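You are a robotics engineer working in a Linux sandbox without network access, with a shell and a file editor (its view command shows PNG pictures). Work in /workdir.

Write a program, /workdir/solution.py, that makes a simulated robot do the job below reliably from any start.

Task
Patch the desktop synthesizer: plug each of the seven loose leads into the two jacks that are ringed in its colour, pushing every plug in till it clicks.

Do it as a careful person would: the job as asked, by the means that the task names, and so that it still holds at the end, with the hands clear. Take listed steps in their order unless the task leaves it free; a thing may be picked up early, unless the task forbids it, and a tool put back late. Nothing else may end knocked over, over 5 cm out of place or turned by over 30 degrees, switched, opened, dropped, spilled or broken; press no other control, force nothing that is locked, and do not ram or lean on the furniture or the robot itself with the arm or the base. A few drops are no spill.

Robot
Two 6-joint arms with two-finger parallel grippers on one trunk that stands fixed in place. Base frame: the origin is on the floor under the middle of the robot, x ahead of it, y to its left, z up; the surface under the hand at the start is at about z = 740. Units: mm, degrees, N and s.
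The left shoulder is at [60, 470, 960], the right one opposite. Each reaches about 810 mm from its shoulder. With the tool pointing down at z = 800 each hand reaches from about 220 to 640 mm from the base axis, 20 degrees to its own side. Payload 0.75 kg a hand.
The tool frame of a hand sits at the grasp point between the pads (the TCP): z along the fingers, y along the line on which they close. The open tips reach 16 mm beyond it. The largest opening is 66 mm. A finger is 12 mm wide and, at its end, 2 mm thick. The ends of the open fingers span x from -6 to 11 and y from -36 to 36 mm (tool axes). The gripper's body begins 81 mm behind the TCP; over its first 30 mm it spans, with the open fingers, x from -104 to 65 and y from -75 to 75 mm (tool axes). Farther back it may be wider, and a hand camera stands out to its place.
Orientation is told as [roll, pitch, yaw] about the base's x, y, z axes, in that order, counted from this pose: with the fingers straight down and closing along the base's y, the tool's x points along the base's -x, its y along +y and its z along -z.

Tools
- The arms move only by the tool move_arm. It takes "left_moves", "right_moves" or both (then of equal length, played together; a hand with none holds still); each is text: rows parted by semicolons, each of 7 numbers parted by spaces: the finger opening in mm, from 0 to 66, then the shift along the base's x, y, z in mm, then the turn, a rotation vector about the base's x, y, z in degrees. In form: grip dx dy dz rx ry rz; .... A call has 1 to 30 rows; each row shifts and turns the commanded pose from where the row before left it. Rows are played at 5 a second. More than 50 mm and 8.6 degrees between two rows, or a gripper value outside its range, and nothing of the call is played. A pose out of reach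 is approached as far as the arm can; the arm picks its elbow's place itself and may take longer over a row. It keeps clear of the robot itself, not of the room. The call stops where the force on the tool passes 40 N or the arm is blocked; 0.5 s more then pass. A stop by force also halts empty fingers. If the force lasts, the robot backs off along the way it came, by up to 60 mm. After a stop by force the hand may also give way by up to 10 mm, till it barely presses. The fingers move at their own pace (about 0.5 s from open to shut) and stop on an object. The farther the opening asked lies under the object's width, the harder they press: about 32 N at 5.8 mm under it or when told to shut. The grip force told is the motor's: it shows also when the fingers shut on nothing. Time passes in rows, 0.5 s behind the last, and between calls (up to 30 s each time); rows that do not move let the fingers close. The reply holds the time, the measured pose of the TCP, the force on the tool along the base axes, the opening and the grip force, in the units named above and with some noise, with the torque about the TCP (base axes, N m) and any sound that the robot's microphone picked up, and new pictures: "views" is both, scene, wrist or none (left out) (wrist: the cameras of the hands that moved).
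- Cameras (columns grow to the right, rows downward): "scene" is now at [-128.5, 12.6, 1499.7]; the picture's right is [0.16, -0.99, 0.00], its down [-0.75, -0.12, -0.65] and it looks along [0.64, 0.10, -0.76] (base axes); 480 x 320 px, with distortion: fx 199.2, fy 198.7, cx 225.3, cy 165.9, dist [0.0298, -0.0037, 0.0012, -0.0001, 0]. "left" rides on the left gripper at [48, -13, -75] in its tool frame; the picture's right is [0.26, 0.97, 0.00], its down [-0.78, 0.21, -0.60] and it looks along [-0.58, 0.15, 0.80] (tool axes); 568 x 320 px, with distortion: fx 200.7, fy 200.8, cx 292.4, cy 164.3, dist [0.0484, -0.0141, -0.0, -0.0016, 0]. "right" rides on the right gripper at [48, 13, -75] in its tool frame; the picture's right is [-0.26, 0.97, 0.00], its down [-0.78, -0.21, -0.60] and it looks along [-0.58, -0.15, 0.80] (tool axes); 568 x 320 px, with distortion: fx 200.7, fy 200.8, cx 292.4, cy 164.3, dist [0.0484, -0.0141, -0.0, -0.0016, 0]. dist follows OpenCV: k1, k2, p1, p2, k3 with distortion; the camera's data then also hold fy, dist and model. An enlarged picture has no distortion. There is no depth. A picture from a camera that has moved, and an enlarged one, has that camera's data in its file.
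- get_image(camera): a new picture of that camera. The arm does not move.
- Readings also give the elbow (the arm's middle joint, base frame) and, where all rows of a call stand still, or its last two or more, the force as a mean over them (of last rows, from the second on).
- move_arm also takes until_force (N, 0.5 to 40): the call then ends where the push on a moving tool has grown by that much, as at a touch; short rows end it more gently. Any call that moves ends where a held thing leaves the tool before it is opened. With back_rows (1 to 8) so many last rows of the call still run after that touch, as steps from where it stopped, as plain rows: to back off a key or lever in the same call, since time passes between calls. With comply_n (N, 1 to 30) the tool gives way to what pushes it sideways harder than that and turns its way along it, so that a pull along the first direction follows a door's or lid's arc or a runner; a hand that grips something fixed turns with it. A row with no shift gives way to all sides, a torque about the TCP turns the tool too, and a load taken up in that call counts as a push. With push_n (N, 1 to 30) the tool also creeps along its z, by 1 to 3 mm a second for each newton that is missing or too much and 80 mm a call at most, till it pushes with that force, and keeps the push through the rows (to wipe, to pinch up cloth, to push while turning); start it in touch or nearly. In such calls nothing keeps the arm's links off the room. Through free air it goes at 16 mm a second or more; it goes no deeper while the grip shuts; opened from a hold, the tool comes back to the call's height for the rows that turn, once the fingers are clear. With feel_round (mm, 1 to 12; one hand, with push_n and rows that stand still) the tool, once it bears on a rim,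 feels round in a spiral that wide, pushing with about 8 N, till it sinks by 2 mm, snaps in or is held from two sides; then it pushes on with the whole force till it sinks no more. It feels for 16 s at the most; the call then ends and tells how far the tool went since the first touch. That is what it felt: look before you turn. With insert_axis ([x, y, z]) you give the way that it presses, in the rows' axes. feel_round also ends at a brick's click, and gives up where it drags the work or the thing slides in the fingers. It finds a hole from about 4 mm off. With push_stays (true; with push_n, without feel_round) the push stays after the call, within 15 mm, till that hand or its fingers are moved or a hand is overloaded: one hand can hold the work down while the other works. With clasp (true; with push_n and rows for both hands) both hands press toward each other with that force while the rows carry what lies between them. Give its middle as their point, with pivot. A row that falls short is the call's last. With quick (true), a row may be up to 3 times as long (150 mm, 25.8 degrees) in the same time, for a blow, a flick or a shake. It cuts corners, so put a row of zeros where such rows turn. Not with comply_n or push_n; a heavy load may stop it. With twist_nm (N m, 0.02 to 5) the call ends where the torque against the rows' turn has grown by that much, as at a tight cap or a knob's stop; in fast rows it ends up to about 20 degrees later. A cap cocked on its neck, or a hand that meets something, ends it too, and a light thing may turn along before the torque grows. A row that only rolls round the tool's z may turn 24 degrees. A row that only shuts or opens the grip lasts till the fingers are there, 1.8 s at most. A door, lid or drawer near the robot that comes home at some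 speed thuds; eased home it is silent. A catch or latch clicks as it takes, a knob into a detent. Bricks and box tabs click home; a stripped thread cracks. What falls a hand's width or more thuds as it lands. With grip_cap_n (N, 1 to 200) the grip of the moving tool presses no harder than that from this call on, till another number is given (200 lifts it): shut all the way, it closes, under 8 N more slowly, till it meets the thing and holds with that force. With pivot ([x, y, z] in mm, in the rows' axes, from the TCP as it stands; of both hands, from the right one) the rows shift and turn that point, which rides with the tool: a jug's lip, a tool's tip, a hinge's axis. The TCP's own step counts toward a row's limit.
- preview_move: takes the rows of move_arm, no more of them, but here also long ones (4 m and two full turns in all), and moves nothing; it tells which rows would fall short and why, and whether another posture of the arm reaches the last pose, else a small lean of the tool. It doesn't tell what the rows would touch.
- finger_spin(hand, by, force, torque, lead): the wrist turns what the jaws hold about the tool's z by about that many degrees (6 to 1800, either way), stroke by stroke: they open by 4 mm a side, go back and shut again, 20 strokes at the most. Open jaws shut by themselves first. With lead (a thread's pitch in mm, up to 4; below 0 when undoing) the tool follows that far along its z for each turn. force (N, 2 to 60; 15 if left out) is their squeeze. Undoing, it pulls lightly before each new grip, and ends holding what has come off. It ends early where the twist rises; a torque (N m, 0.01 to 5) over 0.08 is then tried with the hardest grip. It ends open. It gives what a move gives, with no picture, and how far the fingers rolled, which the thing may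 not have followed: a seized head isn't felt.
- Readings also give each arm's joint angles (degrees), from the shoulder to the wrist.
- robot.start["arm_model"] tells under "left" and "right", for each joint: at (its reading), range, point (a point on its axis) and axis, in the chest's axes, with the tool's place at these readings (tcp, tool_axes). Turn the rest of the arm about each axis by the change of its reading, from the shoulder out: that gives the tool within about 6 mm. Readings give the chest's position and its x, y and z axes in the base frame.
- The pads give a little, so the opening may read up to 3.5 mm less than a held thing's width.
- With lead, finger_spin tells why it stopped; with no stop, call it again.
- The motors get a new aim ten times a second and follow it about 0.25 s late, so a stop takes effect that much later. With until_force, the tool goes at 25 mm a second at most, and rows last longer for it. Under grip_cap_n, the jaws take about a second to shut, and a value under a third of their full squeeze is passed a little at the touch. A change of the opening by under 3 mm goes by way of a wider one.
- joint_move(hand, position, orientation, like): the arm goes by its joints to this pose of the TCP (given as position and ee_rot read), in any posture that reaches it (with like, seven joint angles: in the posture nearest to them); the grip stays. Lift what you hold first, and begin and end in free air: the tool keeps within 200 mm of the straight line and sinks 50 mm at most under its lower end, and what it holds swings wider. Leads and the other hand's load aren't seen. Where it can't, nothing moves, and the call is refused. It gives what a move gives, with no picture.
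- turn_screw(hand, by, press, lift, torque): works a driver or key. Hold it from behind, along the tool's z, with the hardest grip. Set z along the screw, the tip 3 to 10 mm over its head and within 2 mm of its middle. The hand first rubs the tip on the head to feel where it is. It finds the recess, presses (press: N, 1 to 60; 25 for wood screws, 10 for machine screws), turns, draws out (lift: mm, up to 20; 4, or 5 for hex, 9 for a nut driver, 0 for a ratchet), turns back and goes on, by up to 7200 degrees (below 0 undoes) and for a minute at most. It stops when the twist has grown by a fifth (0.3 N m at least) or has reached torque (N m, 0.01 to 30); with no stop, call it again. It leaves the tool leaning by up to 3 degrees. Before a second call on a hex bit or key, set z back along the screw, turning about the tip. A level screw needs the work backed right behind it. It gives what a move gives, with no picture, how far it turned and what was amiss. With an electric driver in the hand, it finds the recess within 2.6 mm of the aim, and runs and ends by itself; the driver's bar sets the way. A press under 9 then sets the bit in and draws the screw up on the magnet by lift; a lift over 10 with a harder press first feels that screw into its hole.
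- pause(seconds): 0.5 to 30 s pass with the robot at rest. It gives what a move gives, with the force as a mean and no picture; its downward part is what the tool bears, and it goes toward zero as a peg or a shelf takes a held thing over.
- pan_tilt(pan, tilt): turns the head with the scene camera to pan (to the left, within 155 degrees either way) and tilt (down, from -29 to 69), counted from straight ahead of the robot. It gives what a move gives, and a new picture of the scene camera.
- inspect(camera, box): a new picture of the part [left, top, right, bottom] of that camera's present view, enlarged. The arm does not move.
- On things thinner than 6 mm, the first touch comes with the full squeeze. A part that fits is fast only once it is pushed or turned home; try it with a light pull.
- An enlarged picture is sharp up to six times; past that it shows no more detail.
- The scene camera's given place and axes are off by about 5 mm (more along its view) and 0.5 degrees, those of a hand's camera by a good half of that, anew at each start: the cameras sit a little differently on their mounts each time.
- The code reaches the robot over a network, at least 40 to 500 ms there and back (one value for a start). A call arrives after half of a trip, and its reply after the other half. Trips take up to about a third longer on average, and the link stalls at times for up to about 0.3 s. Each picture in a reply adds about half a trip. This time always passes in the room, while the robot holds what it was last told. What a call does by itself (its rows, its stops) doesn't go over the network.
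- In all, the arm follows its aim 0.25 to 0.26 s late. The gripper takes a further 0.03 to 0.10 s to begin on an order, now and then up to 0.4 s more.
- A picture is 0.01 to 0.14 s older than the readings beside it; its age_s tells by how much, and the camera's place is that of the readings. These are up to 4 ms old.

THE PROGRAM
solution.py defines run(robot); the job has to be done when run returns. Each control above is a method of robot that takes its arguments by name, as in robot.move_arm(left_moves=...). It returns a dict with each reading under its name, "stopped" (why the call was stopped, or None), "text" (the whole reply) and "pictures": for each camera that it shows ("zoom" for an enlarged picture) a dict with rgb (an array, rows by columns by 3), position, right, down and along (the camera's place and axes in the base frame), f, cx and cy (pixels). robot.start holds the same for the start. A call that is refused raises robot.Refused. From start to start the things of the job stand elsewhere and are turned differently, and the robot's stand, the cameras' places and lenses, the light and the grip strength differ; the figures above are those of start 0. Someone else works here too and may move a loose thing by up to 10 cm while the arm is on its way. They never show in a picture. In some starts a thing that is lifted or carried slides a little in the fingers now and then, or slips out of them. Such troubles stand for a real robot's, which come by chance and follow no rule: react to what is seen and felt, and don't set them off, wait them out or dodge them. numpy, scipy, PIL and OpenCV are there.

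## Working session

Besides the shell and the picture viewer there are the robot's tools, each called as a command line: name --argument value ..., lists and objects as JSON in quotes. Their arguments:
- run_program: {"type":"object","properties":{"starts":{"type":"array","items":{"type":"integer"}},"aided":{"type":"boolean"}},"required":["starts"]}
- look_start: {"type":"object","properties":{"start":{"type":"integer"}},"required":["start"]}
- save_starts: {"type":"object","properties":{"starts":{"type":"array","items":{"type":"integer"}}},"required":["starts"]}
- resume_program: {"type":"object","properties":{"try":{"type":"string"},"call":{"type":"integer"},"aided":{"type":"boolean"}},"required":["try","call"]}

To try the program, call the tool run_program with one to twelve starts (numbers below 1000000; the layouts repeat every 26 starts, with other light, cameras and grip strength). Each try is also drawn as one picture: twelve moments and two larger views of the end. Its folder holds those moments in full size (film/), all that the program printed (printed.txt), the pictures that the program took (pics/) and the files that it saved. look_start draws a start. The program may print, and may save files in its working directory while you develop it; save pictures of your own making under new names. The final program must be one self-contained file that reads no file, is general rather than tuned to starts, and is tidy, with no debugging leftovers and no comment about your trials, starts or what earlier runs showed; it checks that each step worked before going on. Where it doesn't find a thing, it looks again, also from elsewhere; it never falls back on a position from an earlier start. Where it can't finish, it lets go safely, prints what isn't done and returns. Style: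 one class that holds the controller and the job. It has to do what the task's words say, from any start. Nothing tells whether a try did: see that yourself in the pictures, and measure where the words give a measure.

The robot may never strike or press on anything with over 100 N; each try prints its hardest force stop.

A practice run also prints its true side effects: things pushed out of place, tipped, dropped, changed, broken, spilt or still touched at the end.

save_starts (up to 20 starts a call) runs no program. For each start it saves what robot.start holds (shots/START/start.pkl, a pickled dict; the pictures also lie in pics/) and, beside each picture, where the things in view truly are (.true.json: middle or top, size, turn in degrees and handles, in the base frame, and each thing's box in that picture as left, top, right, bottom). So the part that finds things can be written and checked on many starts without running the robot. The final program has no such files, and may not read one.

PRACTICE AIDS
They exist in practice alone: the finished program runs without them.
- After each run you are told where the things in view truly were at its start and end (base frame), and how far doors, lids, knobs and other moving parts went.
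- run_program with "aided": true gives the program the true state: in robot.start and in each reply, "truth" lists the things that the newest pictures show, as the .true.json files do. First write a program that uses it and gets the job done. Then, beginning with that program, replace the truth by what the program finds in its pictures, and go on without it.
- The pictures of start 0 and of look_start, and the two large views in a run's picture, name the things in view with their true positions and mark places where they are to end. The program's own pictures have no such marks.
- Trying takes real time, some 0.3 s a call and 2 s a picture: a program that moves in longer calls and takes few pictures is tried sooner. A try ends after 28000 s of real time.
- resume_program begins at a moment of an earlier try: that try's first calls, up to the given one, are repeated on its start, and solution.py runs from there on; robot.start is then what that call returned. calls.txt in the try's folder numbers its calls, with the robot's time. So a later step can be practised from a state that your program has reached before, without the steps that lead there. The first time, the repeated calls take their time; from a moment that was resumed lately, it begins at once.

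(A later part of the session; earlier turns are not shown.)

run_program --starts '[53,54,58,60,62,64,65,67,68,69,71,72]' --aided true

```text
start 53: the program ran to its end; ended at 9 s after 13 calls; force stops 0; side effects: none; picture: runs/030_start53/film.png
truly, at the start (base frame, mm): red bay lead middle [436.0, -456.0, 744.0]; red jack plug middle [373.0, -521.0, 745.0], turned 176.0 degrees; red jack plug middle [351.0, -487.0, 745.0], turned -170.0 degrees; yellow bay lead middle [395.0, 304.0, 750.0]; yellow jack plug middle [484.0, 293.0, 745.0], turned -52.0 degrees; yellow jack plug middle [470.0, 255.0, 745.0], turned -50.0 degrees; green bay lead middle [479.0, -284.0, 750.0]; green jack plug middle [389.0, -281.0, 745.0], turned 132.0 degrees; green jack plug middle [400.0, -243.0, 745.0], turned 133.0 degrees; blue bay lead middle [253.0, -147.0, 744.0]; blue jack plug middle [307.0, -75.0, 745.0], turned 42.0 degrees; purple bay lead middle [331.0, 216.0, 743.0]; purple jack plug middle [420.0, 208.0, 745.0], turned -40.0 degrees; purple jack plug middle [408.0, 170.0, 745.0], turned -29.0 degrees; orange bay lead middle [270.0, 332.0, 750.0]; orange jack plug middle [339.0, 391.0, 745.0], turned -2.0 degrees
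truly, at the end (base frame, mm): red bay lead middle [436.0, -456.0, 744.0]; red jack plug middle [373.0, -521.0, 745.0], turned 176.0 degrees; red jack plug middle [351.0, -487.0, 745.0], turned -170.0 degrees; yellow bay lead middle [395.0, 304.0, 750.0]; yellow jack plug middle [484.0, 293.0, 745.0], turned -52.0 degrees; yellow jack plug middle [470.0, 255.0, 745.0], turned -50.0 degrees; green bay lead middle [479.0, -284.0, 750.0]; green jack plug middle [389.0, -281.0, 745.0], turned 132.0 degrees; green jack plug middle [400.0, -243.0, 745.0], turned 133.0 degrees; blue bay lead middle [253.0, -147.0, 744.0]; purple bay lead middle [331.0, 216.0, 743.0]; purple jack plug middle [420.0, 208.0, 745.0], turned -40.0 degrees; purple jack plug middle [408.0, 170.0, 745.0], turned -29.0 degrees; orange bay lead middle [270.0, 332.0, 750.0]; orange jack plug middle [339.0, 391.0, 745.0], turned -2.0 degrees; orange jack plug middle [356.0, 354.0, 745.0], turned -4.0 degrees

start 54: the program ran to its end; ended at 7 s after 17 calls; force stops 0; side effects: none; picture: runs/030_start54/film.png
truly, at the start (base frame, mm): red bay lead middle [447.0, -423.0, 744.0]; red jack plug middle [362.0, -452.0, 745.0], turned 149.0 degrees; red jack plug middle [358.0, -412.0, 745.0], turned 162.0 degrees; yellow bay lead middle [282.0, 311.0, 747.0]; yellow jack plug middle [363.0, 351.0, 745.0], turned -24.0 degrees; yellow jack plug middle [372.0, 312.0, 745.0], turned -39.0 degrees; green bay lead middle [444.0, -195.0, 750.0]; green jack plug middle [355.0, -186.0, 745.0], turned 128.0 degrees; green jack plug middle [368.0, -148.0, 745.0], turned 130.0 degrees; blue bay lead middle [383.0, -6.0, 744.0]; blue jack plug middle [332.0, 68.0, 745.0],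 turned 74.0 degrees; blue jack plug middle [369.0, 83.0, 745.0], turned 88.0 degrees; purple bay lead middle [395.0, 217.0, 743.0]; purple jack plug middle [470.0, 267.0, 745.0], turned -1.0 degrees; purple jack plug middle [484.0, 230.0, 745.0], turned 11.0 degrees; orange bay lead middle [385.0, 349.0, 744.0]
truly, at the end (base frame, mm): red bay lead middle [447.0, -423.0, 744.0]; red jack plug middle [362.0, -452.0, 745.0], turned 149.0 degrees; red jack plug middle [358.0, -412.0, 745.0], turned 162.0 degrees; yellow bay lead middle [282.0, 311.0, 747.0]; yellow jack plug middle [363.0, 351.0, 745.0], turned -24.0 degrees; yellow jack plug middle [372.0, 312.0, 745.0], turned -39.0 degrees; green bay lead middle [444.0, -195.0, 750.0]; green jack plug middle [355.0, -186.0, 745.0], turned 128.0 degrees; green jack plug middle [368.0, -148.0, 745.0], turned 130.0 degrees; blue bay lead middle [383.0, -6.0, 744.0]; blue jack plug middle [332.0, 68.0, 745.0], turned 74.0 degrees; blue jack plug middle [369.0, 83.0, 745.0], turned 88.0 degrees; purple bay lead middle [395.0, 217.0, 743.0]; purple jack plug middle [470.0, 267.0, 745.0], turned -1.0 degrees; purple jack plug middle [484.0, 230.0, 745.0], turned 11.0 degrees; orange bay lead middle [385.0, 349.0, 744.0]

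start 58: the program ran to its end; ended at 15 s after 19 calls; force stops 0; side effects: none; picture: runs/030_start58/film.png
truly, at the start (base frame, mm): red bay lead middle [469.0, -499.0, 744.0]; red jack plug middle [396.0, -550.0, 745.0], turned 166.0 degrees; red jack plug middle [380.0, -514.0, 745.0], turned -178.0 degrees; yellow bay lead middle [486.0, 223.0, 750.0]; yellow jack plug middle [575.0, 236.0, 745.0], turned -38.0 degrees; yellow jack plug middle [571.0, 197.0, 745.0], turned -36.0 degrees; green bay lead middle [474.0, -322.0, 750.0]; green jack plug middle [394.0, -363.0, 745.0], turned 162.0 degrees; green jack plug middle [385.0, -325.0, 745.0], turned 163.0 degrees; blue bay lead middle [372.0, -152.0, 744.0]; blue jack plug middle [351.0, -65.0, 745.0], turned 53.0 degrees; blue jack plug middle [391.0, -64.0, 745.0], turned 67.0 degrees; purple bay lead middle [469.0, 108.0, 743.0]; purple jack plug middle [558.0, 114.0, 745.0], turned -31.0 degrees; purple jack plug middle [553.0, 74.0, 745.0], turned -19.0 degrees; orange bay lead middle [455.0, 287.0, 751.0]
truly, at the end (base frame, mm): red bay lead middle [469.0, -499.0, 744.0]; red jack plug middle [396.0, -550.0, 745.0], turned 166.0 degrees; red jack plug middle [380.0, -514.0, 745.0], turned -178.0 degrees; yellow bay lead middle [486.0, 223.0, 750.0]; yellow jack plug middle [571.0, 197.0, 745.0], turned -36.0 degrees; green bay lead middle [474.0, -322.0, 750.0]; green jack plug middle [394.0, -363.0, 745.0], turned 162.0 degrees; green jack plug middle [385.0, -325.0, 745.0], turned 163.0 degrees; blue bay lead middle [372.0, -152.0, 744.0]; blue jack plug middle [351.0, -65.0, 745.0], turned 53.0 degrees; blue jack plug middle [391.0, -64.0, 745.0], turned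 67.0 degrees; purple bay lead middle [469.0, 108.0, 743.0]; purple jack plug middle [558.0, 114.0, 745.0], turned -31.0 degrees; purple jack plug middle [553.0, 74.0, 745.0], turned -19.0 degrees; orange bay lead middle [455.0, 287.0, 751.0]; orange jack plug middle [541.0, 308.0, 745.0], turned -26.0 degrees

start 60: the program ran to its end; ended at 8 s after 19 calls; force stops 0; side effects: none; picture: runs/030_start60/film.png
truly, at the start (base frame, mm): red bay lead middle [413.0, -497.0, 744.0]; red jack plug middle [335.0, -544.0, 745.0], turned -176.0 degrees; red jack plug middle [324.0, -505.0, 745.0], turned -175.0 degrees; yellow bay lead middle [360.0, 229.0, 750.0]; yellow jack plug middle [448.0, 249.0, 745.0], turned -33.0 degrees; yellow jack plug middle [447.0, 209.0, 745.0], turned -31.0 degrees; green bay lead middle [451.0, -319.0, 750.0]; green jack plug middle [364.0, -296.0, 745.0], turned 119.0 degrees; green jack plug middle [384.0, -261.0, 745.0], turned 120.0 degrees; blue bay lead middle [335.0, -202.0, 744.0]; blue jack plug middle [309.0, -116.0, 745.0], turned 56.0 degrees; blue jack plug middle [349.0, -113.0, 745.0], turned 70.0 degrees; purple bay lead middle [260.0, 59.0, 725.0]; purple jack plug middle [341.0, 72.0, 745.0], turned 172.0 degrees; purple jack plug middle [340.0, 32.0, 745.0], turned -179.0 degrees; orange bay lead middle [289.0, 272.0, 749.0]
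truly, at the end (base frame, mm): red bay lead middle [413.0, -497.0, 744.0]; red jack plug middle [335.0, -544.0, 745.0], turned -176.0 degrees; red jack plug middle [324.0, -505.0, 745.0], turned -175.0 degrees; yellow bay lead middle [360.0, 229.0, 750.0]; yellow jack plug middle [448.0, 249.0, 745.0], turned -33.0 degrees; yellow jack plug middle [447.0, 209.0, 745.0], turned -31.0 degrees; green bay lead middle [451.0, -319.0, 750.0]; green jack plug middle [364.0, -296.0, 745.0], turned 119.0 degrees; green jack plug middle [384.0, -261.0, 745.0], turned 120.0 degrees; blue bay lead middle [335.0, -202.0, 744.0]; blue jack plug middle [309.0, -116.0, 745.0], turned 56.0 degrees; blue jack plug middle [349.0, -113.0, 745.0], turned 70.0 degrees; purple bay lead middle [260.0, 59.0, 725.0]; purple jack plug middle [341.0, 72.0, 745.0], turned 172.0 degrees; purple jack plug middle [340.0, 32.0, 745.0], turned -179.0 degrees; orange bay lead middle [289.0, 272.0, 749.0]

start 62: the program ran to its end; ended at 9 s after 17 calls; force stops 0; side effects: none; picture: runs/030_start62/film.png
truly, at the start (base frame, mm): red bay lead middle [442.0, -350.0, 744.0]; red jack plug middle [359.0, -385.0, 745.0], turned 153.0 degrees; red jack plug middle [352.0, -345.0, 745.0], turned 166.0 degrees; yellow bay lead middle [449.0, 321.0, 743.0]; yellow jack plug middle [536.0, 346.0, 745.0], turned -15.0 degrees; yellow jack plug middle [537.0, 306.0, 745.0], turned -19.0 degrees; green bay lead middle [541.0, -158.0, 750.0]; green jack plug middle [453.0, -175.0, 745.0], turned 146.0 degrees; green jack plug middle [455.0, -135.0, 745.0], turned 147.0 degrees; blue bay lead middle [340.0, 37.0, 744.0]; blue jack plug middle [313.0, 123.0, 745.0], turned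 57.0 degrees; blue jack plug middle [353.0, 126.0, 745.0], turned 71.0 degrees; purple bay lead middle [376.0, 383.0, 743.0]; purple jack plug middle [463.0, 374.0, 745.0], turned -44.0 degrees; purple jack plug middle [450.0, 326.0, 745.0], turned 155.0 degrees; orange bay lead middle [366.0, 507.0, 751.0]
truly, at the end (base frame, mm): red bay lead middle [442.0, -350.0, 744.0]; red jack plug middle [359.0, -385.0, 745.0], turned 153.0 degrees; red jack plug middle [352.0, -345.0, 745.0], turned 166.0 degrees; yellow bay lead middle [449.0, 321.0, 743.0]; yellow jack plug middle [536.0, 346.0, 745.0], turned -15.0 degrees; yellow jack plug middle [537.0, 306.0, 745.0], turned -19.0 degrees; green bay lead middle [541.0, -158.0, 750.0]; green jack plug middle [453.0, -175.0, 745.0], turned 146.0 degrees; green jack plug middle [455.0, -135.0, 745.0], turned 147.0 degrees; blue bay lead middle [340.0, 37.0, 744.0]; blue jack plug middle [313.0, 123.0, 745.0], turned 57.0 degrees; blue jack plug middle [353.0, 126.0, 745.0], turned 71.0 degrees; purple bay lead middle [376.0, 383.0, 743.0]; purple jack plug middle [463.0, 374.0, 745.0], turned -44.0 degrees; purple jack plug middle [450.0, 326.0, 745.0], turned 155.0 degrees; orange bay lead middle [366.0, 507.0, 751.0]

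start 64: the program ran to its end; ended at 14 s after 19 calls; force stops 0; side effects: none; picture: runs/030_start64/film.png
truly, at the start (base frame, mm): red bay lead middle [448.0, -502.0, 744.0]; red jack plug middle [360.0, -518.0, 745.0], turned 141.0 degrees; red jack plug middle [362.0, -478.0, 745.0], turned 154.0 degrees; yellow bay lead middle [405.0, 321.0, 743.0]; yellow jack plug middle [495.0, 313.0, 745.0], turned -39.0 degrees; yellow jack plug middle [483.0, 274.0, 745.0], turned -35.0 degrees; green bay lead middle [435.0, -225.0, 750.0]; green jack plug middle [349.0, -250.0, 745.0], turned 150.0 degrees; green jack plug middle [347.0, -210.0, 745.0], turned 151.0 degrees; blue bay lead middle [264.0, -108.0, 744.0]; blue jack plug middle [254.0, -19.0, 745.0], turned 46.0 degrees; blue jack plug middle [293.0, -23.0, 745.0], turned 59.0 degrees; purple bay lead middle [266.0, 204.0, 743.0]; purple jack plug middle [353.0, 222.0, 745.0], turned -16.0 degrees; purple jack plug middle [353.0, 182.0, 745.0], turned -6.0 degrees; orange bay lead middle [291.0, 370.0, 750.0]
truly, at the end (base frame, mm): red bay lead middle [448.0, -502.0, 744.0]; red jack plug middle [360.0, -518.0, 745.0], turned 141.0 degrees; red jack plug middle [362.0, -478.0, 745.0], turned 154.0 degrees; yellow bay lead middle [405.0, 321.0, 743.0]; yellow jack plug middle [495.0, 313.0, 745.0], turned -39.0 degrees; yellow jack plug middle [483.0, 274.0, 745.0], turned -35.0 degrees; green bay lead middle [435.0, -225.0, 750.0]; green jack plug middle [349.0, -250.0, 745.0], turned 150.0 degrees; green jack plug middle [347.0, -210.0, 745.0], turned 151.0 degrees; blue bay lead middle [264.0, -108.0, 744.0]; blue jack plug middle [254.0, -19.0, 745.0], turned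 46.0 degrees; blue jack plug middle [293.0, -23.0, 745.0], turned 59.0 degrees; purple bay lead middle [266.0, 204.0, 743.0]; purple jack plug middle [353.0, 222.0, 745.0], turned -16.0 degrees; purple jack plug middle [353.0, 182.0, 745.0], turned -6.0 degrees; orange bay lead middle [291.0, 370.0, 750.0]

start 65: the program ran to its end; ended at 14 s after 17 calls; force stops 0; side effects: none; picture: runs/030_start65/film.png
truly, at the start (base frame, mm): yellow bay lead middle [507.0, 222.0, 750.0]; yellow jack plug middle [589.0, 258.0, 745.0], turned -22.0 degrees; yellow jack plug middle [596.0, 218.0, 745.0], turned -21.0 degrees; green bay lead middle [564.0, -361.0, 750.0]; green jack plug middle [480.0, -329.0, 745.0], turned 113.0 degrees; green jack plug middle [503.0, -296.0, 745.0], turned 116.0 degrees; blue bay lead middle [406.0, -219.0, 744.0]; blue jack plug middle [367.0, -138.0, 745.0], turned 65.0 degrees; blue jack plug middle [406.0, -129.0, 745.0], turned 79.0 degrees; purple bay lead middle [415.0, 73.0, 743.0]; purple jack plug middle [483.0, 130.0, 745.0], turned 4.0 degrees; purple jack plug middle [502.0, 95.0, 745.0], turned 16.0 degrees; orange bay lead middle [413.0, 270.0, 751.0]; orange jack plug middle [485.0, 322.0, 745.0], turned -4.0 degrees; orange jack plug middle [501.0, 285.0, 745.0], turned -2.0 degrees; white bay lead middle [577.0, -455.0, 744.0]
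truly, at the end (base frame, mm): red bay lead middle [622.0, -493.0, 743.0]; red jack plug middle [546.0, -541.0, 745.0], turned -161.0 degrees; red jack plug middle [533.0, -503.0, 745.0], turned -165.0 degrees; yellow bay lead middle [507.0, 222.0, 750.0]; yellow jack plug middle [589.0, 258.0, 745.0], turned -22.0 degrees; yellow jack plug middle [596.0, 218.0, 745.0], turned -21.0 degrees; green bay lead middle [564.0, -361.0, 750.0]; green jack plug middle [480.0, -329.0, 745.0], turned 113.0 degrees; green jack plug middle [503.0, -296.0, 745.0], turned 116.0 degrees; blue bay lead middle [406.0, -219.0, 744.0]; blue jack plug middle [367.0, -138.0, 745.0], turned 65.0 degrees; blue jack plug middle [406.0, -129.0, 745.0], turned 79.0 degrees; purple bay lead middle [415.0, 73.0, 743.0]; purple jack plug middle [483.0, 130.0, 745.0], turned 4.0 degrees; purple jack plug middle [502.0, 95.0, 745.0], turned 16.0 degrees; orange bay lead middle [413.0, 270.0, 751.0]

start 67: the program ran to its end; ended at 9 s after 13 calls; force stops 0; side effects: none; picture: runs/030_start67/film.png
truly, at the start (base frame, mm): red bay lead middle [417.0, -442.0, 744.0]; red jack plug middle [328.0, -447.0, 745.0], turned 133.0 degrees; red jack plug middle [334.0, -408.0, 745.0], turned 146.0 degrees; yellow bay lead middle [385.0, 241.0, 744.0]; yellow jack plug middle [474.0, 254.0, 745.0], turned -31.0 degrees; yellow jack plug middle [470.0, 214.0, 745.0], turned -27.0 degrees; green bay lead middle [487.0, -186.0, 750.0]; green jack plug middle [417.0, -242.0, 745.0], turned 173.0 degrees; green jack plug middle [401.0, -206.0, 745.0], turned 174.0 degrees; blue bay lead middle [289.0, -55.0, 744.0]; blue jack plug middle [258.0, 29.0, 745.0], turned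 59.0 degrees; blue jack plug middle [298.0, 34.0, 745.0], turned 73.0 degrees; purple bay lead middle [281.0, 263.0, 743.0]; purple jack plug middle [368.0, 288.0, 745.0], turned -16.0 degrees; purple jack plug middle [369.0, 248.0, 745.0], turned -20.0 degrees; orange bay lead middle [333.0, 375.0, 751.0]
truly, at the end (base frame, mm): red bay lead middle [417.0, -442.0, 744.0]; red jack plug middle [328.0, -447.0, 745.0], turned 133.0 degrees; red jack plug middle [334.0, -408.0, 745.0], turned 146.0 degrees; yellow bay lead middle [385.0, 241.0, 744.0]; yellow jack plug middle [474.0, 254.0, 745.0], turned -31.0 degrees; yellow jack plug middle [470.0, 214.0, 745.0], turned -27.0 degrees; green bay lead middle [487.0, -186.0, 750.0]; green jack plug middle [417.0, -242.0, 745.0], turned 173.0 degrees; green jack plug middle [401.0, -206.0, 745.0], turned 174.0 degrees; blue bay lead middle [289.0, -55.0, 744.0]; blue jack plug middle [258.0, 29.0, 745.0], turned 59.0 degrees; blue jack plug middle [298.0, 34.0, 745.0], turned 73.0 degrees; purple bay lead middle [281.0, 263.0, 743.0]; purple jack plug middle [368.0, 288.0, 745.0], turned -16.0 degrees; purple jack plug middle [369.0, 248.0, 745.0], turned -20.0 degrees; orange bay lead middle [333.0, 375.0, 751.0]

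start 68: the program ran to its end; ended at 8 s after 17 calls; force stops 0; side effects: none; picture: runs/030_start68/film.png
truly, at the start (base frame, mm): red bay lead middle [479.0, -452.0, 744.0]; red jack plug middle [390.0, -442.0, 745.0], turned 123.0 degrees; red jack plug middle [403.0, -404.0, 745.0], turned 137.0 degrees; yellow bay lead middle [491.0, 243.0, 750.0]; yellow jack plug middle [579.0, 260.0, 745.0], turned -35.0 degrees; yellow jack plug middle [577.0, 220.0, 745.0], turned -34.0 degrees; green bay lead middle [484.0, -245.0, 750.0]; green jack plug middle [399.0, -274.0, 745.0], turned 153.0 degrees; green jack plug middle [395.0, -234.0, 745.0], turned 154.0 degrees; blue bay lead middle [419.0, 53.0, 744.0]; blue jack plug middle [381.0, 134.0, 745.0], turned 64.0 degrees; blue jack plug middle [420.0, 143.0, 745.0], turned 78.0 degrees; purple bay lead middle [315.0, 208.0, 730.0]; purple jack plug middle [396.0, 232.0, 745.0], turned 16.0 degrees; purple jack plug middle [400.0, 192.0, 745.0], turned -6.0 degrees; orange bay lead middle [493.0, 382.0, 751.0]
truly, at the end (base frame, mm): red bay lead middle [479.0, -452.0, 744.0]; red jack plug middle [390.0, -442.0, 745.0], turned 123.0 degrees; red jack plug middle [403.0, -404.0, 745.0], turned 137.0 degrees; yellow bay lead middle [491.0, 243.0, 750.0]; yellow jack plug middle [579.0, 260.0, 745.0], turned -35.0 degrees; yellow jack plug middle [577.0, 220.0, 745.0], turned -34.0 degrees; green bay lead middle [484.0, -245.0, 750.0]; green jack plug middle [399.0, -274.0, 745.0], turned 153.0 degrees; green jack plug middle [395.0, -234.0, 745.0], turned 154.0 degrees; blue bay lead middle [419.0, 53.0, 744.0]; blue jack plug middle [381.0, 134.0, 745.0], turned 64.0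 degrees; blue jack plug middle [420.0, 143.0, 745.0], turned 78.0 degrees; purple bay lead middle [315.0, 208.0, 730.0]; purple jack plug middle [396.0, 232.0, 745.0], turned 16.0 degrees; purple jack plug middle [400.0, 192.0, 745.0], turned -6.0 degrees; orange bay lead middle [493.0, 382.0, 751.0]

start 69: the program ran to its end; ended at 8 s after 19 calls; force stops 0; side effects: none; picture: runs/030_start69/film.png
truly, at the start (base frame, mm): red bay lead middle [520.0, -485.0, 744.0]; red jack plug middle [430.0, -484.0, 745.0], turned 129.0 degrees; red jack plug middle [439.0, -445.0, 745.0], turned 143.0 degrees; yellow bay lead middle [356.0, 272.0, 750.0]; yellow jack plug middle [442.0, 294.0, 745.0], turned -31.0 degrees; yellow jack plug middle [444.0, 254.0, 745.0], turned -170.0 degrees; green bay lead middle [553.0, -299.0, 745.0]; green jack plug middle [468.0, -270.0, 745.0], turned 105.0 degrees; green jack plug middle [489.0, -235.0, 745.0], turned 114.0 degrees; blue bay lead middle [384.0, -125.0, 744.0]; blue jack plug middle [353.0, -41.0, 745.0], turned 60.0 degrees; blue jack plug middle [392.0, -35.0, 745.0], turned 74.0 degrees; purple bay lead middle [470.0, 232.0, 743.0]; purple jack plug middle [559.0, 228.0, 745.0], turned -27.0 degrees; purple jack plug middle [549.0, 189.0, 745.0], turned -19.0 degrees; orange bay lead middle [481.0, 367.0, 751.0]
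truly, at the end (base frame, mm): red bay lead middle [520.0, -485.0, 744.0]; red jack plug middle [430.0, -484.0, 745.0], turned 129.0 degrees; red jack plug middle [439.0, -445.0, 745.0], turned 143.0 degrees; yellow bay lead middle [356.0, 272.0, 750.0]; yellow jack plug middle [442.0, 294.0, 745.0], turned -31.0 degrees; yellow jack plug middle [444.0, 254.0, 745.0], turned -170.0 degrees; green bay lead middle [553.0, -299.0, 745.0]; green jack plug middle [468.0, -270.0, 745.0], turned 105.0 degrees; green jack plug middle [489.0, -235.0, 745.0], turned 114.0 degrees; blue bay lead middle [384.0, -125.0, 744.0]; blue jack plug middle [353.0, -41.0, 745.0], turned 60.0 degrees; blue jack plug middle [392.0, -35.0, 745.0], turned 74.0 degrees; purple bay lead middle [470.0, 232.0, 743.0]; purple jack plug middle [559.0, 228.0, 745.0], turned -27.0 degrees; purple jack plug middle [549.0, 189.0, 745.0], turned -19.0 degrees; orange bay lead middle [481.0, 367.0, 751.0]

start 71: the program ran to its end; ended at 11 s after 16 calls; force stops 0; side effects: none; picture: runs/030_start71/film.png
truly, at the start (base frame, mm): red bay lead middle [402.0, -575.0, 744.0]; red jack plug middle [324.0, -620.0, 745.0], turned 160.0 degrees; red jack plug middle [312.0, -581.0, 745.0], turned 173.0 degrees; yellow bay lead middle [349.0, 127.0, 743.0]; yellow jack plug middle [433.0, 160.0, 745.0], turned -10.0 degrees; yellow jack plug middle [439.0, 120.0, 745.0], turned -6.0 degrees; green bay lead middle [458.0, -333.0, 750.0]; green jack plug middle [370.0, -349.0, 745.0], turned 151.0 degrees; green jack plug middle [372.0, -309.0, 745.0], turned 155.0 degrees; blue bay lead middle [243.0, -109.0, 744.0]; blue jack plug middle [250.0, -19.0, 745.0],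 turned 74.0 degrees; purple bay lead middle [233.0, 140.0, 743.0]; purple jack plug middle [321.0, 123.0, 745.0], turned -46.0 degrees; purple jack plug middle [305.0, 86.0, 745.0], turned -34.0 degrees; orange bay lead middle [318.0, 258.0, 751.0]; orange jack plug middle [402.0, 288.0, 745.0], turned -19.0 degrees
truly, at the end (base frame, mm): red bay lead middle [402.0, -575.0, 744.0]; red jack plug middle [324.0, -620.0, 745.0], turned 160.0 degrees; red jack plug middle [312.0, -581.0, 745.0], turned 173.0 degrees; yellow bay lead middle [349.0, 127.0, 743.0]; yellow jack plug middle [433.0, 160.0, 745.0], turned -10.0 degrees; yellow jack plug middle [439.0, 120.0, 745.0], turned -6.0 degrees; green bay lead middle [458.0, -333.0, 750.0]; green jack plug middle [370.0, -349.0, 745.0], turned 151.0 degrees; green jack plug middle [372.0, -309.0, 745.0], turned 155.0 degrees; blue bay lead middle [243.0, -109.0, 744.0]; blue jack plug middle [250.0, -19.0, 745.0], turned 74.0 degrees; purple bay lead middle [233.0, 140.0, 743.0]; purple jack plug middle [321.0, 123.0, 745.0], turned -46.0 degrees; purple jack plug middle [305.0, 86.0, 745.0], turned -34.0 degrees; orange bay lead middle [318.0, 258.0, 751.0]; orange jack plug middle [402.0, 288.0, 745.0], turned -19.0 degrees

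start 72: the program ran to its end; ended at 7 s after 19 calls; force stops 0; side effects: none; picture: runs/030_start72/film.png
truly, at the start (base frame, mm): red bay lead middle [483.0, -522.0, 744.0]; red jack plug middle [409.0, -574.0, 745.0], turned 165.0 degrees; red jack plug middle [394.0, -537.0, 745.0], turned 179.0 degrees; yellow bay lead middle [449.0, 162.0, 750.0]; yellow jack plug middle [520.0, 217.0, 745.0], turned -7.0 degrees; yellow jack plug middle [536.0, 181.0, 745.0], turned -6.0 degrees; green bay lead middle [425.0, -302.0, 750.0]; green jack plug middle [352.0, -353.0, 745.0], turned 170.0 degrees; green jack plug middle [337.0, -316.0, 745.0], turned 172.0 degrees; blue bay lead middle [333.0, -150.0, 744.0]; blue jack plug middle [313.0, -63.0, 745.0], turned 52.0 degrees; blue jack plug middle [353.0, -63.0, 745.0], turned 66.0 degrees; purple bay lead middle [271.0, 65.0, 734.0]; purple jack plug middle [357.0, 72.0, 745.0], turned 2.0 degrees; purple jack plug middle [353.0, 32.0, 745.0], turned -8.0 degrees; orange bay lead middle [284.0, 284.0, 748.0]
truly, at the end (base frame, mm): red bay lead middle [483.0, -522.0, 744.0]; red jack plug middle [409.0, -574.0, 745.0], turned 165.0 degrees; red jack plug middle [394.0, -537.0, 745.0], turned 179.0 degrees; yellow bay lead middle [449.0, 162.0, 750.0]; yellow jack plug middle [520.0, 217.0, 745.0], turned -7.0 degrees; yellow jack plug middle [536.0, 181.0, 745.0], turned -6.0 degrees; green bay lead middle [425.0, -302.0, 750.0]; green jack plug middle [352.0, -353.0, 745.0], turned 170.0 degrees; green jack plug middle [337.0, -316.0, 745.0], turned 172.0 degrees; blue bay lead middle [333.0, -150.0, 744.0]; blue jack plug middle [313.0, -63.0, 745.0], turned 52.0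 degrees; blue jack plug middle [353.0, -63.0, 745.0], turned 66.0 degrees; purple bay lead middle [271.0, 65.0, 734.0]; purple jack plug middle [357.0, 72.0, 745.0], turned 2.0 degrees; purple jack plug middle [353.0, 32.0, 745.0], turned -8.0 degrees; orange bay lead middle [284.0, 284.0, 748.0]
```

run_program --starts '[73,75,76,77,31,45,61,74]' --aided true

```text
start 73: the program ran to its end; ended at 7 s after 14 calls; force stops 0; side effects: none; picture: runs/031_start73/film.png
truly, at the start (base frame, mm): red bay lead middle [484.0, -495.0, 744.0]; red jack plug middle [394.0, -488.0, 745.0], turned 126.0 degrees; red jack plug middle [406.0, -450.0, 745.0], turned 139.0 degrees; yellow bay lead middle [444.0, 185.0, 749.0]; yellow jack plug middle [526.0, 224.0, 745.0], turned -24.0 degrees; yellow jack plug middle [534.0, 185.0, 745.0], turned -20.0 degrees; green bay lead middle [425.0, -297.0, 750.0]; green jack plug middle [336.0, -310.0, 745.0], turned 142.0 degrees; green jack plug middle [340.0, -270.0, 745.0], turned 144.0 degrees; blue bay lead middle [333.0, -48.0, 744.0]; blue jack plug middle [321.0, 41.0, 745.0], turned 47.0 degrees; blue jack plug middle [360.0, 38.0, 745.0], turned 61.0 degrees; purple bay lead middle [363.0, 205.0, 743.0]; purple jack plug middle [451.0, 221.0, 745.0], turned -25.0 degrees; purple jack plug middle [450.0, 193.0, 745.0], turned -7.0 degrees; orange bay lead middle [454.0, 270.0, 744.0]
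truly, at the end (base frame, mm): red bay lead middle [484.0, -495.0, 744.0]; red jack plug middle [394.0, -488.0, 745.0], turned 126.0 degrees; red jack plug middle [406.0, -450.0, 745.0], turned 139.0 degrees; yellow bay lead middle [444.0, 185.0, 749.0]; yellow jack plug middle [526.0, 224.0, 745.0], turned -24.0 degrees; yellow jack plug middle [534.0, 185.0, 745.0], turned -20.0 degrees; green bay lead middle [425.0, -297.0, 750.0]; green jack plug middle [340.0, -270.0, 745.0], turned 144.0 degrees; blue bay lead middle [333.0, -48.0, 744.0]; blue jack plug middle [321.0, 41.0, 745.0], turned 47.0 degrees; blue jack plug middle [360.0, 38.0, 745.0], turned 61.0 degrees; purple bay lead middle [363.0, 205.0, 743.0]; purple jack plug middle [451.0, 221.0, 745.0], turned -25.0 degrees; purple jack plug middle [450.0, 193.0, 745.0], turned -7.0 degrees; orange bay lead middle [454.0, 270.0, 744.0]; orange jack plug middle [514.0, 338.0, 745.0], turned 1.0 degrees

start 75: the program ran to its end; ended at 9 s after 19 calls; force stops 0; side effects: none; picture: runs/031_start75/film.png
truly, at the start (base frame, mm): red bay lead middle [453.0, -446.0, 744.0]; red jack plug middle [368.0, -475.0, 745.0], turned 149.0 degrees; red jack plug middle [363.0, -435.0, 745.0], turned 162.0 degrees; yellow bay lead middle [247.0, 344.0, 748.0]; yellow jack plug middle [336.0, 358.0, 745.0], turned -42.0 degrees; yellow jack plug middle [332.0, 318.0, 745.0], turned -47.0 degrees; green bay lead middle [442.0, -262.0, 750.0]; green jack plug middle [355.0, -282.0, 745.0], turned 147.0 degrees; green jack plug middle [356.0, -242.0, 745.0], turned 148.0 degrees; blue bay lead middle [267.0, -79.0, 744.0]; blue jack plug middle [256.0, 10.0, 745.0], turned 46.0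 degrees; blue jack plug middle [296.0, 6.0, 745.0], turned 60.0 degrees; purple bay lead middle [385.0, 285.0, 743.0]; purple jack plug middle [473.0, 303.0, 745.0], turned -24.0 degrees; purple jack plug middle [473.0, 263.0, 745.0], turned -10.0 degrees; orange bay lead middle [287.0, 468.0, 751.0]
truly, at the end (base frame, mm): red bay lead middle [453.0, -446.0, 744.0]; red jack plug middle [368.0, -475.0, 745.0], turned 149.0 degrees; red jack plug middle [363.0, -435.0, 745.0], turned 162.0 degrees; yellow bay lead middle [247.0, 344.0, 748.0]; yellow jack plug middle [336.0, 358.0, 745.0], turned -42.0 degrees; yellow jack plug middle [332.0, 318.0, 745.0], turned -47.0 degrees; green bay lead middle [442.0, -262.0, 750.0]; green jack plug middle [355.0, -282.0, 745.0], turned 147.0 degrees; green jack plug middle [356.0, -242.0, 745.0], turned 148.0 degrees; blue bay lead middle [267.0, -79.0, 744.0]; blue jack plug middle [256.0, 10.0, 745.0], turned 46.0 degrees; blue jack plug middle [296.0, 6.0, 745.0], turned 60.0 degrees; purple bay lead middle [385.0, 285.0, 743.0]; purple jack plug middle [473.0, 303.0, 745.0], turned -24.0 degrees; purple jack plug middle [473.0, 263.0, 745.0], turned -10.0 degrees; orange bay lead middle [287.0, 468.0, 751.0]

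start 76: the program ran to its end; ended at 10 s after 19 calls; force stops 0; side effects: none; picture: runs/031_start76/film.png
truly, at the start (base frame, mm): red bay lead middle [473.0, -414.0, 744.0]; red jack plug middle [383.0, -420.0, 745.0], turned 134.0 degrees; red jack plug middle [390.0, -381.0, 745.0], turned 147.0 degrees; yellow bay lead middle [451.0, 386.0, 750.0]; yellow jack plug middle [540.0, 388.0, 745.0], turned -18.0 degrees; green bay lead middle [412.0, -178.0, 750.0]; green jack plug middle [324.0, -195.0, 745.0], turned 145.0 degrees; green jack plug middle [326.0, -155.0, 745.0], turned 146.0 degrees; blue bay lead middle [319.0, -33.0, 744.0]; blue jack plug middle [321.0, 56.0, 745.0], turned 38.0 degrees; blue jack plug middle [360.0, 46.0, 745.0], turned 51.0 degrees; purple bay lead middle [370.0, 269.0, 743.0]; purple jack plug middle [436.0, 329.0, 745.0], turned 7.0 degrees; purple jack plug middle [456.0, 295.0, 745.0], turned 20.0 degrees; orange bay lead middle [299.0, 500.0, 749.0]; orange jack plug middle [385.0, 476.0, 745.0], turned -61.0 degrees
truly, at the end (base frame, mm): red bay lead middle [473.0, -414.0, 744.0]; red jack plug middle [383.0, -420.0, 745.0], turned 134.0 degrees; red jack plug middle [390.0, -381.0, 745.0], turned 147.0 degrees; yellow bay lead middle [451.0, 386.0, 750.0]; yellow jack plug middle [540.0, 388.0, 745.0], turned -18.0 degrees; green bay lead middle [412.0, -178.0, 750.0]; green jack plug middle [324.0, -195.0, 745.0], turned 145.0 degrees; green jack plug middle [326.0, -155.0, 745.0], turned 146.0 degrees; blue bay lead middle [319.0, -33.0, 744.0]; blue jack plug middle [321.0, 56.0, 745.0], turned 38.0 degrees; blue jack plug middle [360.0, 46.0, 745.0], turned 51.0 degrees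; purple bay lead middle [370.0, 269.0, 743.0]; purple jack plug middle [436.0, 329.0, 745.0], turned 7.0 degrees; purple jack plug middle [456.0, 295.0, 745.0], turned 20.0 degrees; orange bay lead middle [299.0, 500.0, 749.0]; orange jack plug middle [385.0, 476.0, 745.0], turned -61.0 degrees

start 77: the program ran to its end; ended at 9 s after 19 calls; force stops 0; side effects: none; picture: runs/031_start77/film.png
truly, at the start (base frame, mm): red bay lead middle [412.0, -515.0, 744.0]; red jack plug middle [324.0, -537.0, 745.0], turned 144.0 degrees; red jack plug middle [324.0, -497.0, 745.0], turned 158.0 degrees; yellow bay lead middle [455.0, 161.0, 750.0]; yellow jack plug middle [534.0, 205.0, 745.0], turned -16.0 degrees; yellow jack plug middle [544.0, 166.0, 745.0], turned -15.0 degrees; green bay lead middle [430.0, -285.0, 750.0]; green jack plug middle [357.0, -337.0, 745.0], turned 170.0 degrees; green jack plug middle [342.0, -300.0, 745.0], turned 171.0 degrees; blue bay lead middle [311.0, -250.0, 744.0]; blue jack plug middle [329.0, -162.0, 745.0], turned 27.0 degrees; blue jack plug middle [366.0, -179.0, 745.0], turned 42.0 degrees; purple bay lead middle [290.0, 105.0, 742.0]; purple jack plug middle [365.0, 153.0, 745.0], turned 13.0 degrees; purple jack plug middle [380.0, 116.0, 745.0], turned 13.0 degrees; orange bay lead middle [312.0, 330.0, 750.0]
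truly, at the end (base frame, mm): red bay lead middle [412.0, -515.0, 744.0]; red jack plug middle [324.0, -537.0, 745.0], turned 144.0 degrees; red jack plug middle [324.0, -497.0, 745.0], turned 158.0 degrees; yellow bay lead middle [455.0, 161.0, 750.0]; yellow jack plug middle [534.0, 205.0, 745.0], turned -16.0 degrees; yellow jack plug middle [544.0, 166.0, 745.0], turned -15.0 degrees; green bay lead middle [430.0, -285.0, 750.0]; green jack plug middle [357.0, -337.0, 745.0], turned 170.0 degrees; green jack plug middle [342.0, -300.0, 745.0], turned 171.0 degrees; blue bay lead middle [311.0, -250.0, 744.0]; blue jack plug middle [329.0, -162.0, 745.0], turned 27.0 degrees; blue jack plug middle [366.0, -179.0, 745.0], turned 42.0 degrees; purple bay lead middle [290.0, 105.0, 742.0]; purple jack plug middle [365.0, 153.0, 745.0], turned 13.0 degrees; purple jack plug middle [380.0, 116.0, 745.0], turned 13.0 degrees; orange bay lead middle [312.0, 330.0, 750.0]

start 31: the program ran to its end; ended at 6 s after 13 calls; force stops 0; side effects: none; picture: runs/031_start31/film.png
truly, at the start (base frame, mm): red bay lead middle [388.0, -447.0, 744.0]; red jack plug middle [312.0, -495.0, 745.0], turned 162.0 degrees; red jack plug middle [299.0, -457.0, 745.0], turned 176.0 degrees; yellow bay lead middle [404.0, 297.0, 751.0]; yellow jack plug middle [486.0, 332.0, 745.0], turned -22.0 degrees; yellow jack plug middle [492.0, 293.0, 745.0], turned -41.0 degrees; green bay lead middle [485.0, -210.0, 750.0]; green jack plug middle [415.0, -266.0, 745.0], turned 173.0 degrees; green jack plug middle [398.0, -230.0, 745.0], turned 174.0 degrees; blue bay lead middle [296.0, -73.0, 744.0]; blue jack plug middle [256.0, 7.0, 745.0], turned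 66.0 degrees; blue jack plug middle [295.0, 17.0, 745.0], turned 79.0 degrees; purple bay lead middle [263.0, 182.0, 743.0]; purple jack plug middle [347.0, 213.0, 745.0], turned -6.0 degrees; purple jack plug middle [353.0, 174.0, 745.0], turned 4.0 degrees; orange bay lead middle [338.0, 253.0, 748.0]
truly, at the end (base frame, mm): red bay lead middle [388.0, -447.0, 744.0]; red jack plug middle [312.0, -495.0, 745.0], turned 162.0 degrees; red jack plug middle [299.0, -457.0, 745.0], turned 176.0 degrees; yellow bay lead middle [404.0, 297.0, 751.0]; yellow jack plug middle [486.0, 332.0, 745.0], turned -22.0 degrees; yellow jack plug middle [492.0, 293.0, 745.0], turned -41.0 degrees; green bay lead middle [485.0, -210.0, 750.0]; green jack plug middle [415.0, -266.0, 745.0], turned 173.0 degrees; green jack plug middle [398.0, -230.0, 745.0], turned 174.0 degrees; blue bay lead middle [296.0, -73.0, 744.0]; blue jack plug middle [256.0, 7.0, 745.0], turned 66.0 degrees; purple bay lead middle [263.0, 182.0, 743.0]; purple jack plug middle [347.0, 213.0, 745.0], turned -6.0 degrees; purple jack plug middle [353.0, 174.0, 745.0], turned 4.0 degrees; orange bay lead middle [338.0, 253.0, 748.0]; orange jack plug middle [421.0, 289.0, 745.0], turned -81.0 degrees

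start 45: the program ran to its end; ended at 11 s after 14 calls; force stops 0; side effects: none; picture: runs/031_start45/film.png
truly, at the start (base frame, mm): red bay lead middle [402.0, -575.0, 744.0]; red jack plug middle [324.0, -620.0, 745.0], turned 160.0 degrees; red jack plug middle [312.0, -581.0, 745.0], turned 173.0 degrees; yellow bay lead middle [349.0, 127.0, 743.0]; yellow jack plug middle [433.0, 160.0, 745.0], turned -10.0 degrees; yellow jack plug middle [439.0, 120.0, 745.0], turned -6.0 degrees; green bay lead middle [458.0, -333.0, 750.0]; green jack plug middle [370.0, -349.0, 745.0], turned 151.0 degrees; green jack plug middle [372.0, -309.0, 745.0], turned 155.0 degrees; blue bay lead middle [243.0, -109.0, 744.0]; blue jack plug middle [250.0, -19.0, 745.0], turned 74.0 degrees; purple bay lead middle [233.0, 140.0, 743.0]; purple jack plug middle [321.0, 123.0, 745.0], turned -46.0 degrees; purple jack plug middle [305.0, 86.0, 745.0], turned -34.0 degrees; orange bay lead middle [318.0, 258.0, 751.0]; orange jack plug middle [402.0, 288.0, 745.0], turned -19.0 degrees
truly, at the end (base frame, mm): red bay lead middle [402.0, -575.0, 744.0]; red jack plug middle [324.0, -620.0, 745.0], turned 160.0 degrees; red jack plug middle [312.0, -581.0, 745.0], turned 173.0 degrees; yellow bay lead middle [349.0, 127.0, 743.0]; yellow jack plug middle [433.0, 160.0, 745.0], turned -10.0 degrees; yellow jack plug middle [439.0, 120.0, 745.0], turned -6.0 degrees; green bay lead middle [458.0, -333.0, 750.0]; green jack plug middle [370.0, -349.0, 745.0], turned 151.0 degrees; green jack plug middle [372.0, -309.0, 745.0], turned 155.0 degrees; blue bay lead middle [243.0, -109.0, 744.0]; blue jack plug middle [250.0, -19.0, 745.0], turned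 74.0 degrees; purple bay lead middle [233.0, 140.0, 743.0]; purple jack plug middle [321.0, 123.0, 745.0], turned -46.0 degrees; purple jack plug middle [305.0, 86.0, 745.0], turned -34.0 degrees; orange bay lead middle [318.0, 258.0, 751.0]; orange jack plug middle [402.0, 288.0, 745.0], turned -19.0 degrees

start 61: the program ran to its end; ended at 7 s after 19 calls; force stops 0; side effects: none; picture: runs/031_start61/film.png
truly, at the start (base frame, mm): red bay lead middle [554.0, -432.0, 743.0]; red jack plug middle [471.0, -469.0, 745.0], turned -164.0 degrees; red jack plug middle [464.0, -429.0, 745.0], turned -179.0 degrees; yellow bay lead middle [442.0, 265.0, 750.0]; yellow jack plug middle [499.0, 334.0, 745.0], turned 5.0 degrees; yellow jack plug middle [523.0, 302.0, 745.0], turned 6.0 degrees; green bay lead middle [534.0, -297.0, 743.0]; green jack plug middle [444.0, -304.0, 745.0], turned 87.0 degrees; green jack plug middle [454.0, -247.0, 745.0], turned 75.0 degrees; blue bay lead middle [305.0, 25.0, 744.0]; blue jack plug middle [316.0, 114.0, 745.0], turned 32.0 degrees; blue jack plug middle [354.0, 100.0, 745.0], turned 45.0 degrees; purple bay lead middle [254.0, 196.0, 711.0]; purple jack plug middle [325.0, 207.0, 745.0], turned 175.0 degrees; purple jack plug middle [322.0, 167.0, 745.0], turned 176.0 degrees; orange bay lead middle [414.0, 388.0, 751.0]
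truly, at the end (base frame, mm): red bay lead middle [554.0, -432.0, 743.0]; red jack plug middle [471.0, -469.0, 745.0], turned -164.0 degrees; red jack plug middle [464.0, -429.0, 745.0], turned -179.0 degrees; yellow bay lead middle [442.0, 265.0, 750.0]; yellow jack plug middle [523.0, 302.0, 745.0], turned 6.0 degrees; green bay lead middle [534.0, -297.0, 743.0]; green jack plug middle [444.0, -304.0, 745.0], turned 87.0 degrees; green jack plug middle [454.0, -247.0, 745.0], turned 75.0 degrees; blue bay lead middle [305.0, 25.0, 744.0]; blue jack plug middle [316.0, 114.0, 745.0], turned 32.0 degrees; blue jack plug middle [354.0, 100.0, 745.0], turned 45.0 degrees; purple bay lead middle [254.0, 196.0, 711.0]; purple jack plug middle [325.0, 207.0, 745.0], turned 175.0 degrees; purple jack plug middle [322.0, 167.0, 745.0], turned 176.0 degrees; orange bay lead middle [414.0, 388.0, 751.0]; orange jack plug middle [504.0, 381.0, 745.0], turned -15.0 degrees

start 74: the program ran to its end; ended at 5 s after 14 calls; force stops 0; side effects: none; picture: runs/031_start74/film.png
truly, at the start (base frame, mm): red bay lead middle [382.0, -404.0, 744.0]; red jack plug middle [311.0, -460.0, 745.0], turned 168.0 degrees; red jack plug middle [294.0, -423.0, 745.0], turned -179.0 degrees; yellow bay lead middle [383.0, 381.0, 749.0]; yellow jack plug middle [471.0, 364.0, 745.0], turned -58.0 degrees; yellow jack plug middle [455.0, 328.0, 745.0], turned -55.0 degrees; green bay lead middle [379.0, -167.0, 743.0]; green jack plug middle [298.0, -206.0, 745.0], turned 175.0 degrees; green jack plug middle [289.0, -167.0, 745.0], turned 179.0 degrees; blue bay lead middle [271.0, -46.0, 744.0]; blue jack plug middle [251.0, 42.0, 745.0], turned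 52.0 degrees; blue jack plug middle [291.0, 42.0, 745.0], turned 65.0 degrees; purple bay lead middle [308.0, 282.0, 743.0]; purple jack plug middle [398.0, 276.0, 745.0], turned -39.0 degrees; purple jack plug middle [386.0, 237.0, 745.0], turned -27.0 degrees; orange bay lead middle [363.0, 418.0, 750.0]
truly, at the end (base frame, mm): red bay lead middle [382.0, -404.0, 744.0]; red jack plug middle [311.0, -460.0, 745.0], turned 168.0 degrees; red jack plug middle [294.0, -423.0, 745.0], turned -179.0 degrees; yellow bay lead middle [383.0, 381.0, 749.0]; yellow jack plug middle [471.0, 364.0, 745.0], turned -58.0 degrees; yellow jack plug middle [455.0, 328.0, 745.0], turned -55.0 degrees; green bay lead middle [379.0, -167.0, 743.0]; green jack plug middle [298.0, -206.0, 745.0], turned 175.0 degrees; green jack plug middle [289.0, -167.0, 745.0], turned 179.0 degrees; blue bay lead middle [271.0, -46.0, 744.0]; blue jack plug middle [251.0, 42.0, 745.0], turned 52.0 degrees; blue jack plug middle [291.0, 42.0, 745.0], turned 65.0 degrees; purple bay lead middle [308.0, 282.0, 743.0]; purple jack plug middle [398.0, 276.0, 745.0], turned -39.0 degrees; purple jack plug middle [386.0, 237.0, 745.0], turned -27.0 degrees; orange bay lead middle [363.0, 418.0, 750.0]
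```

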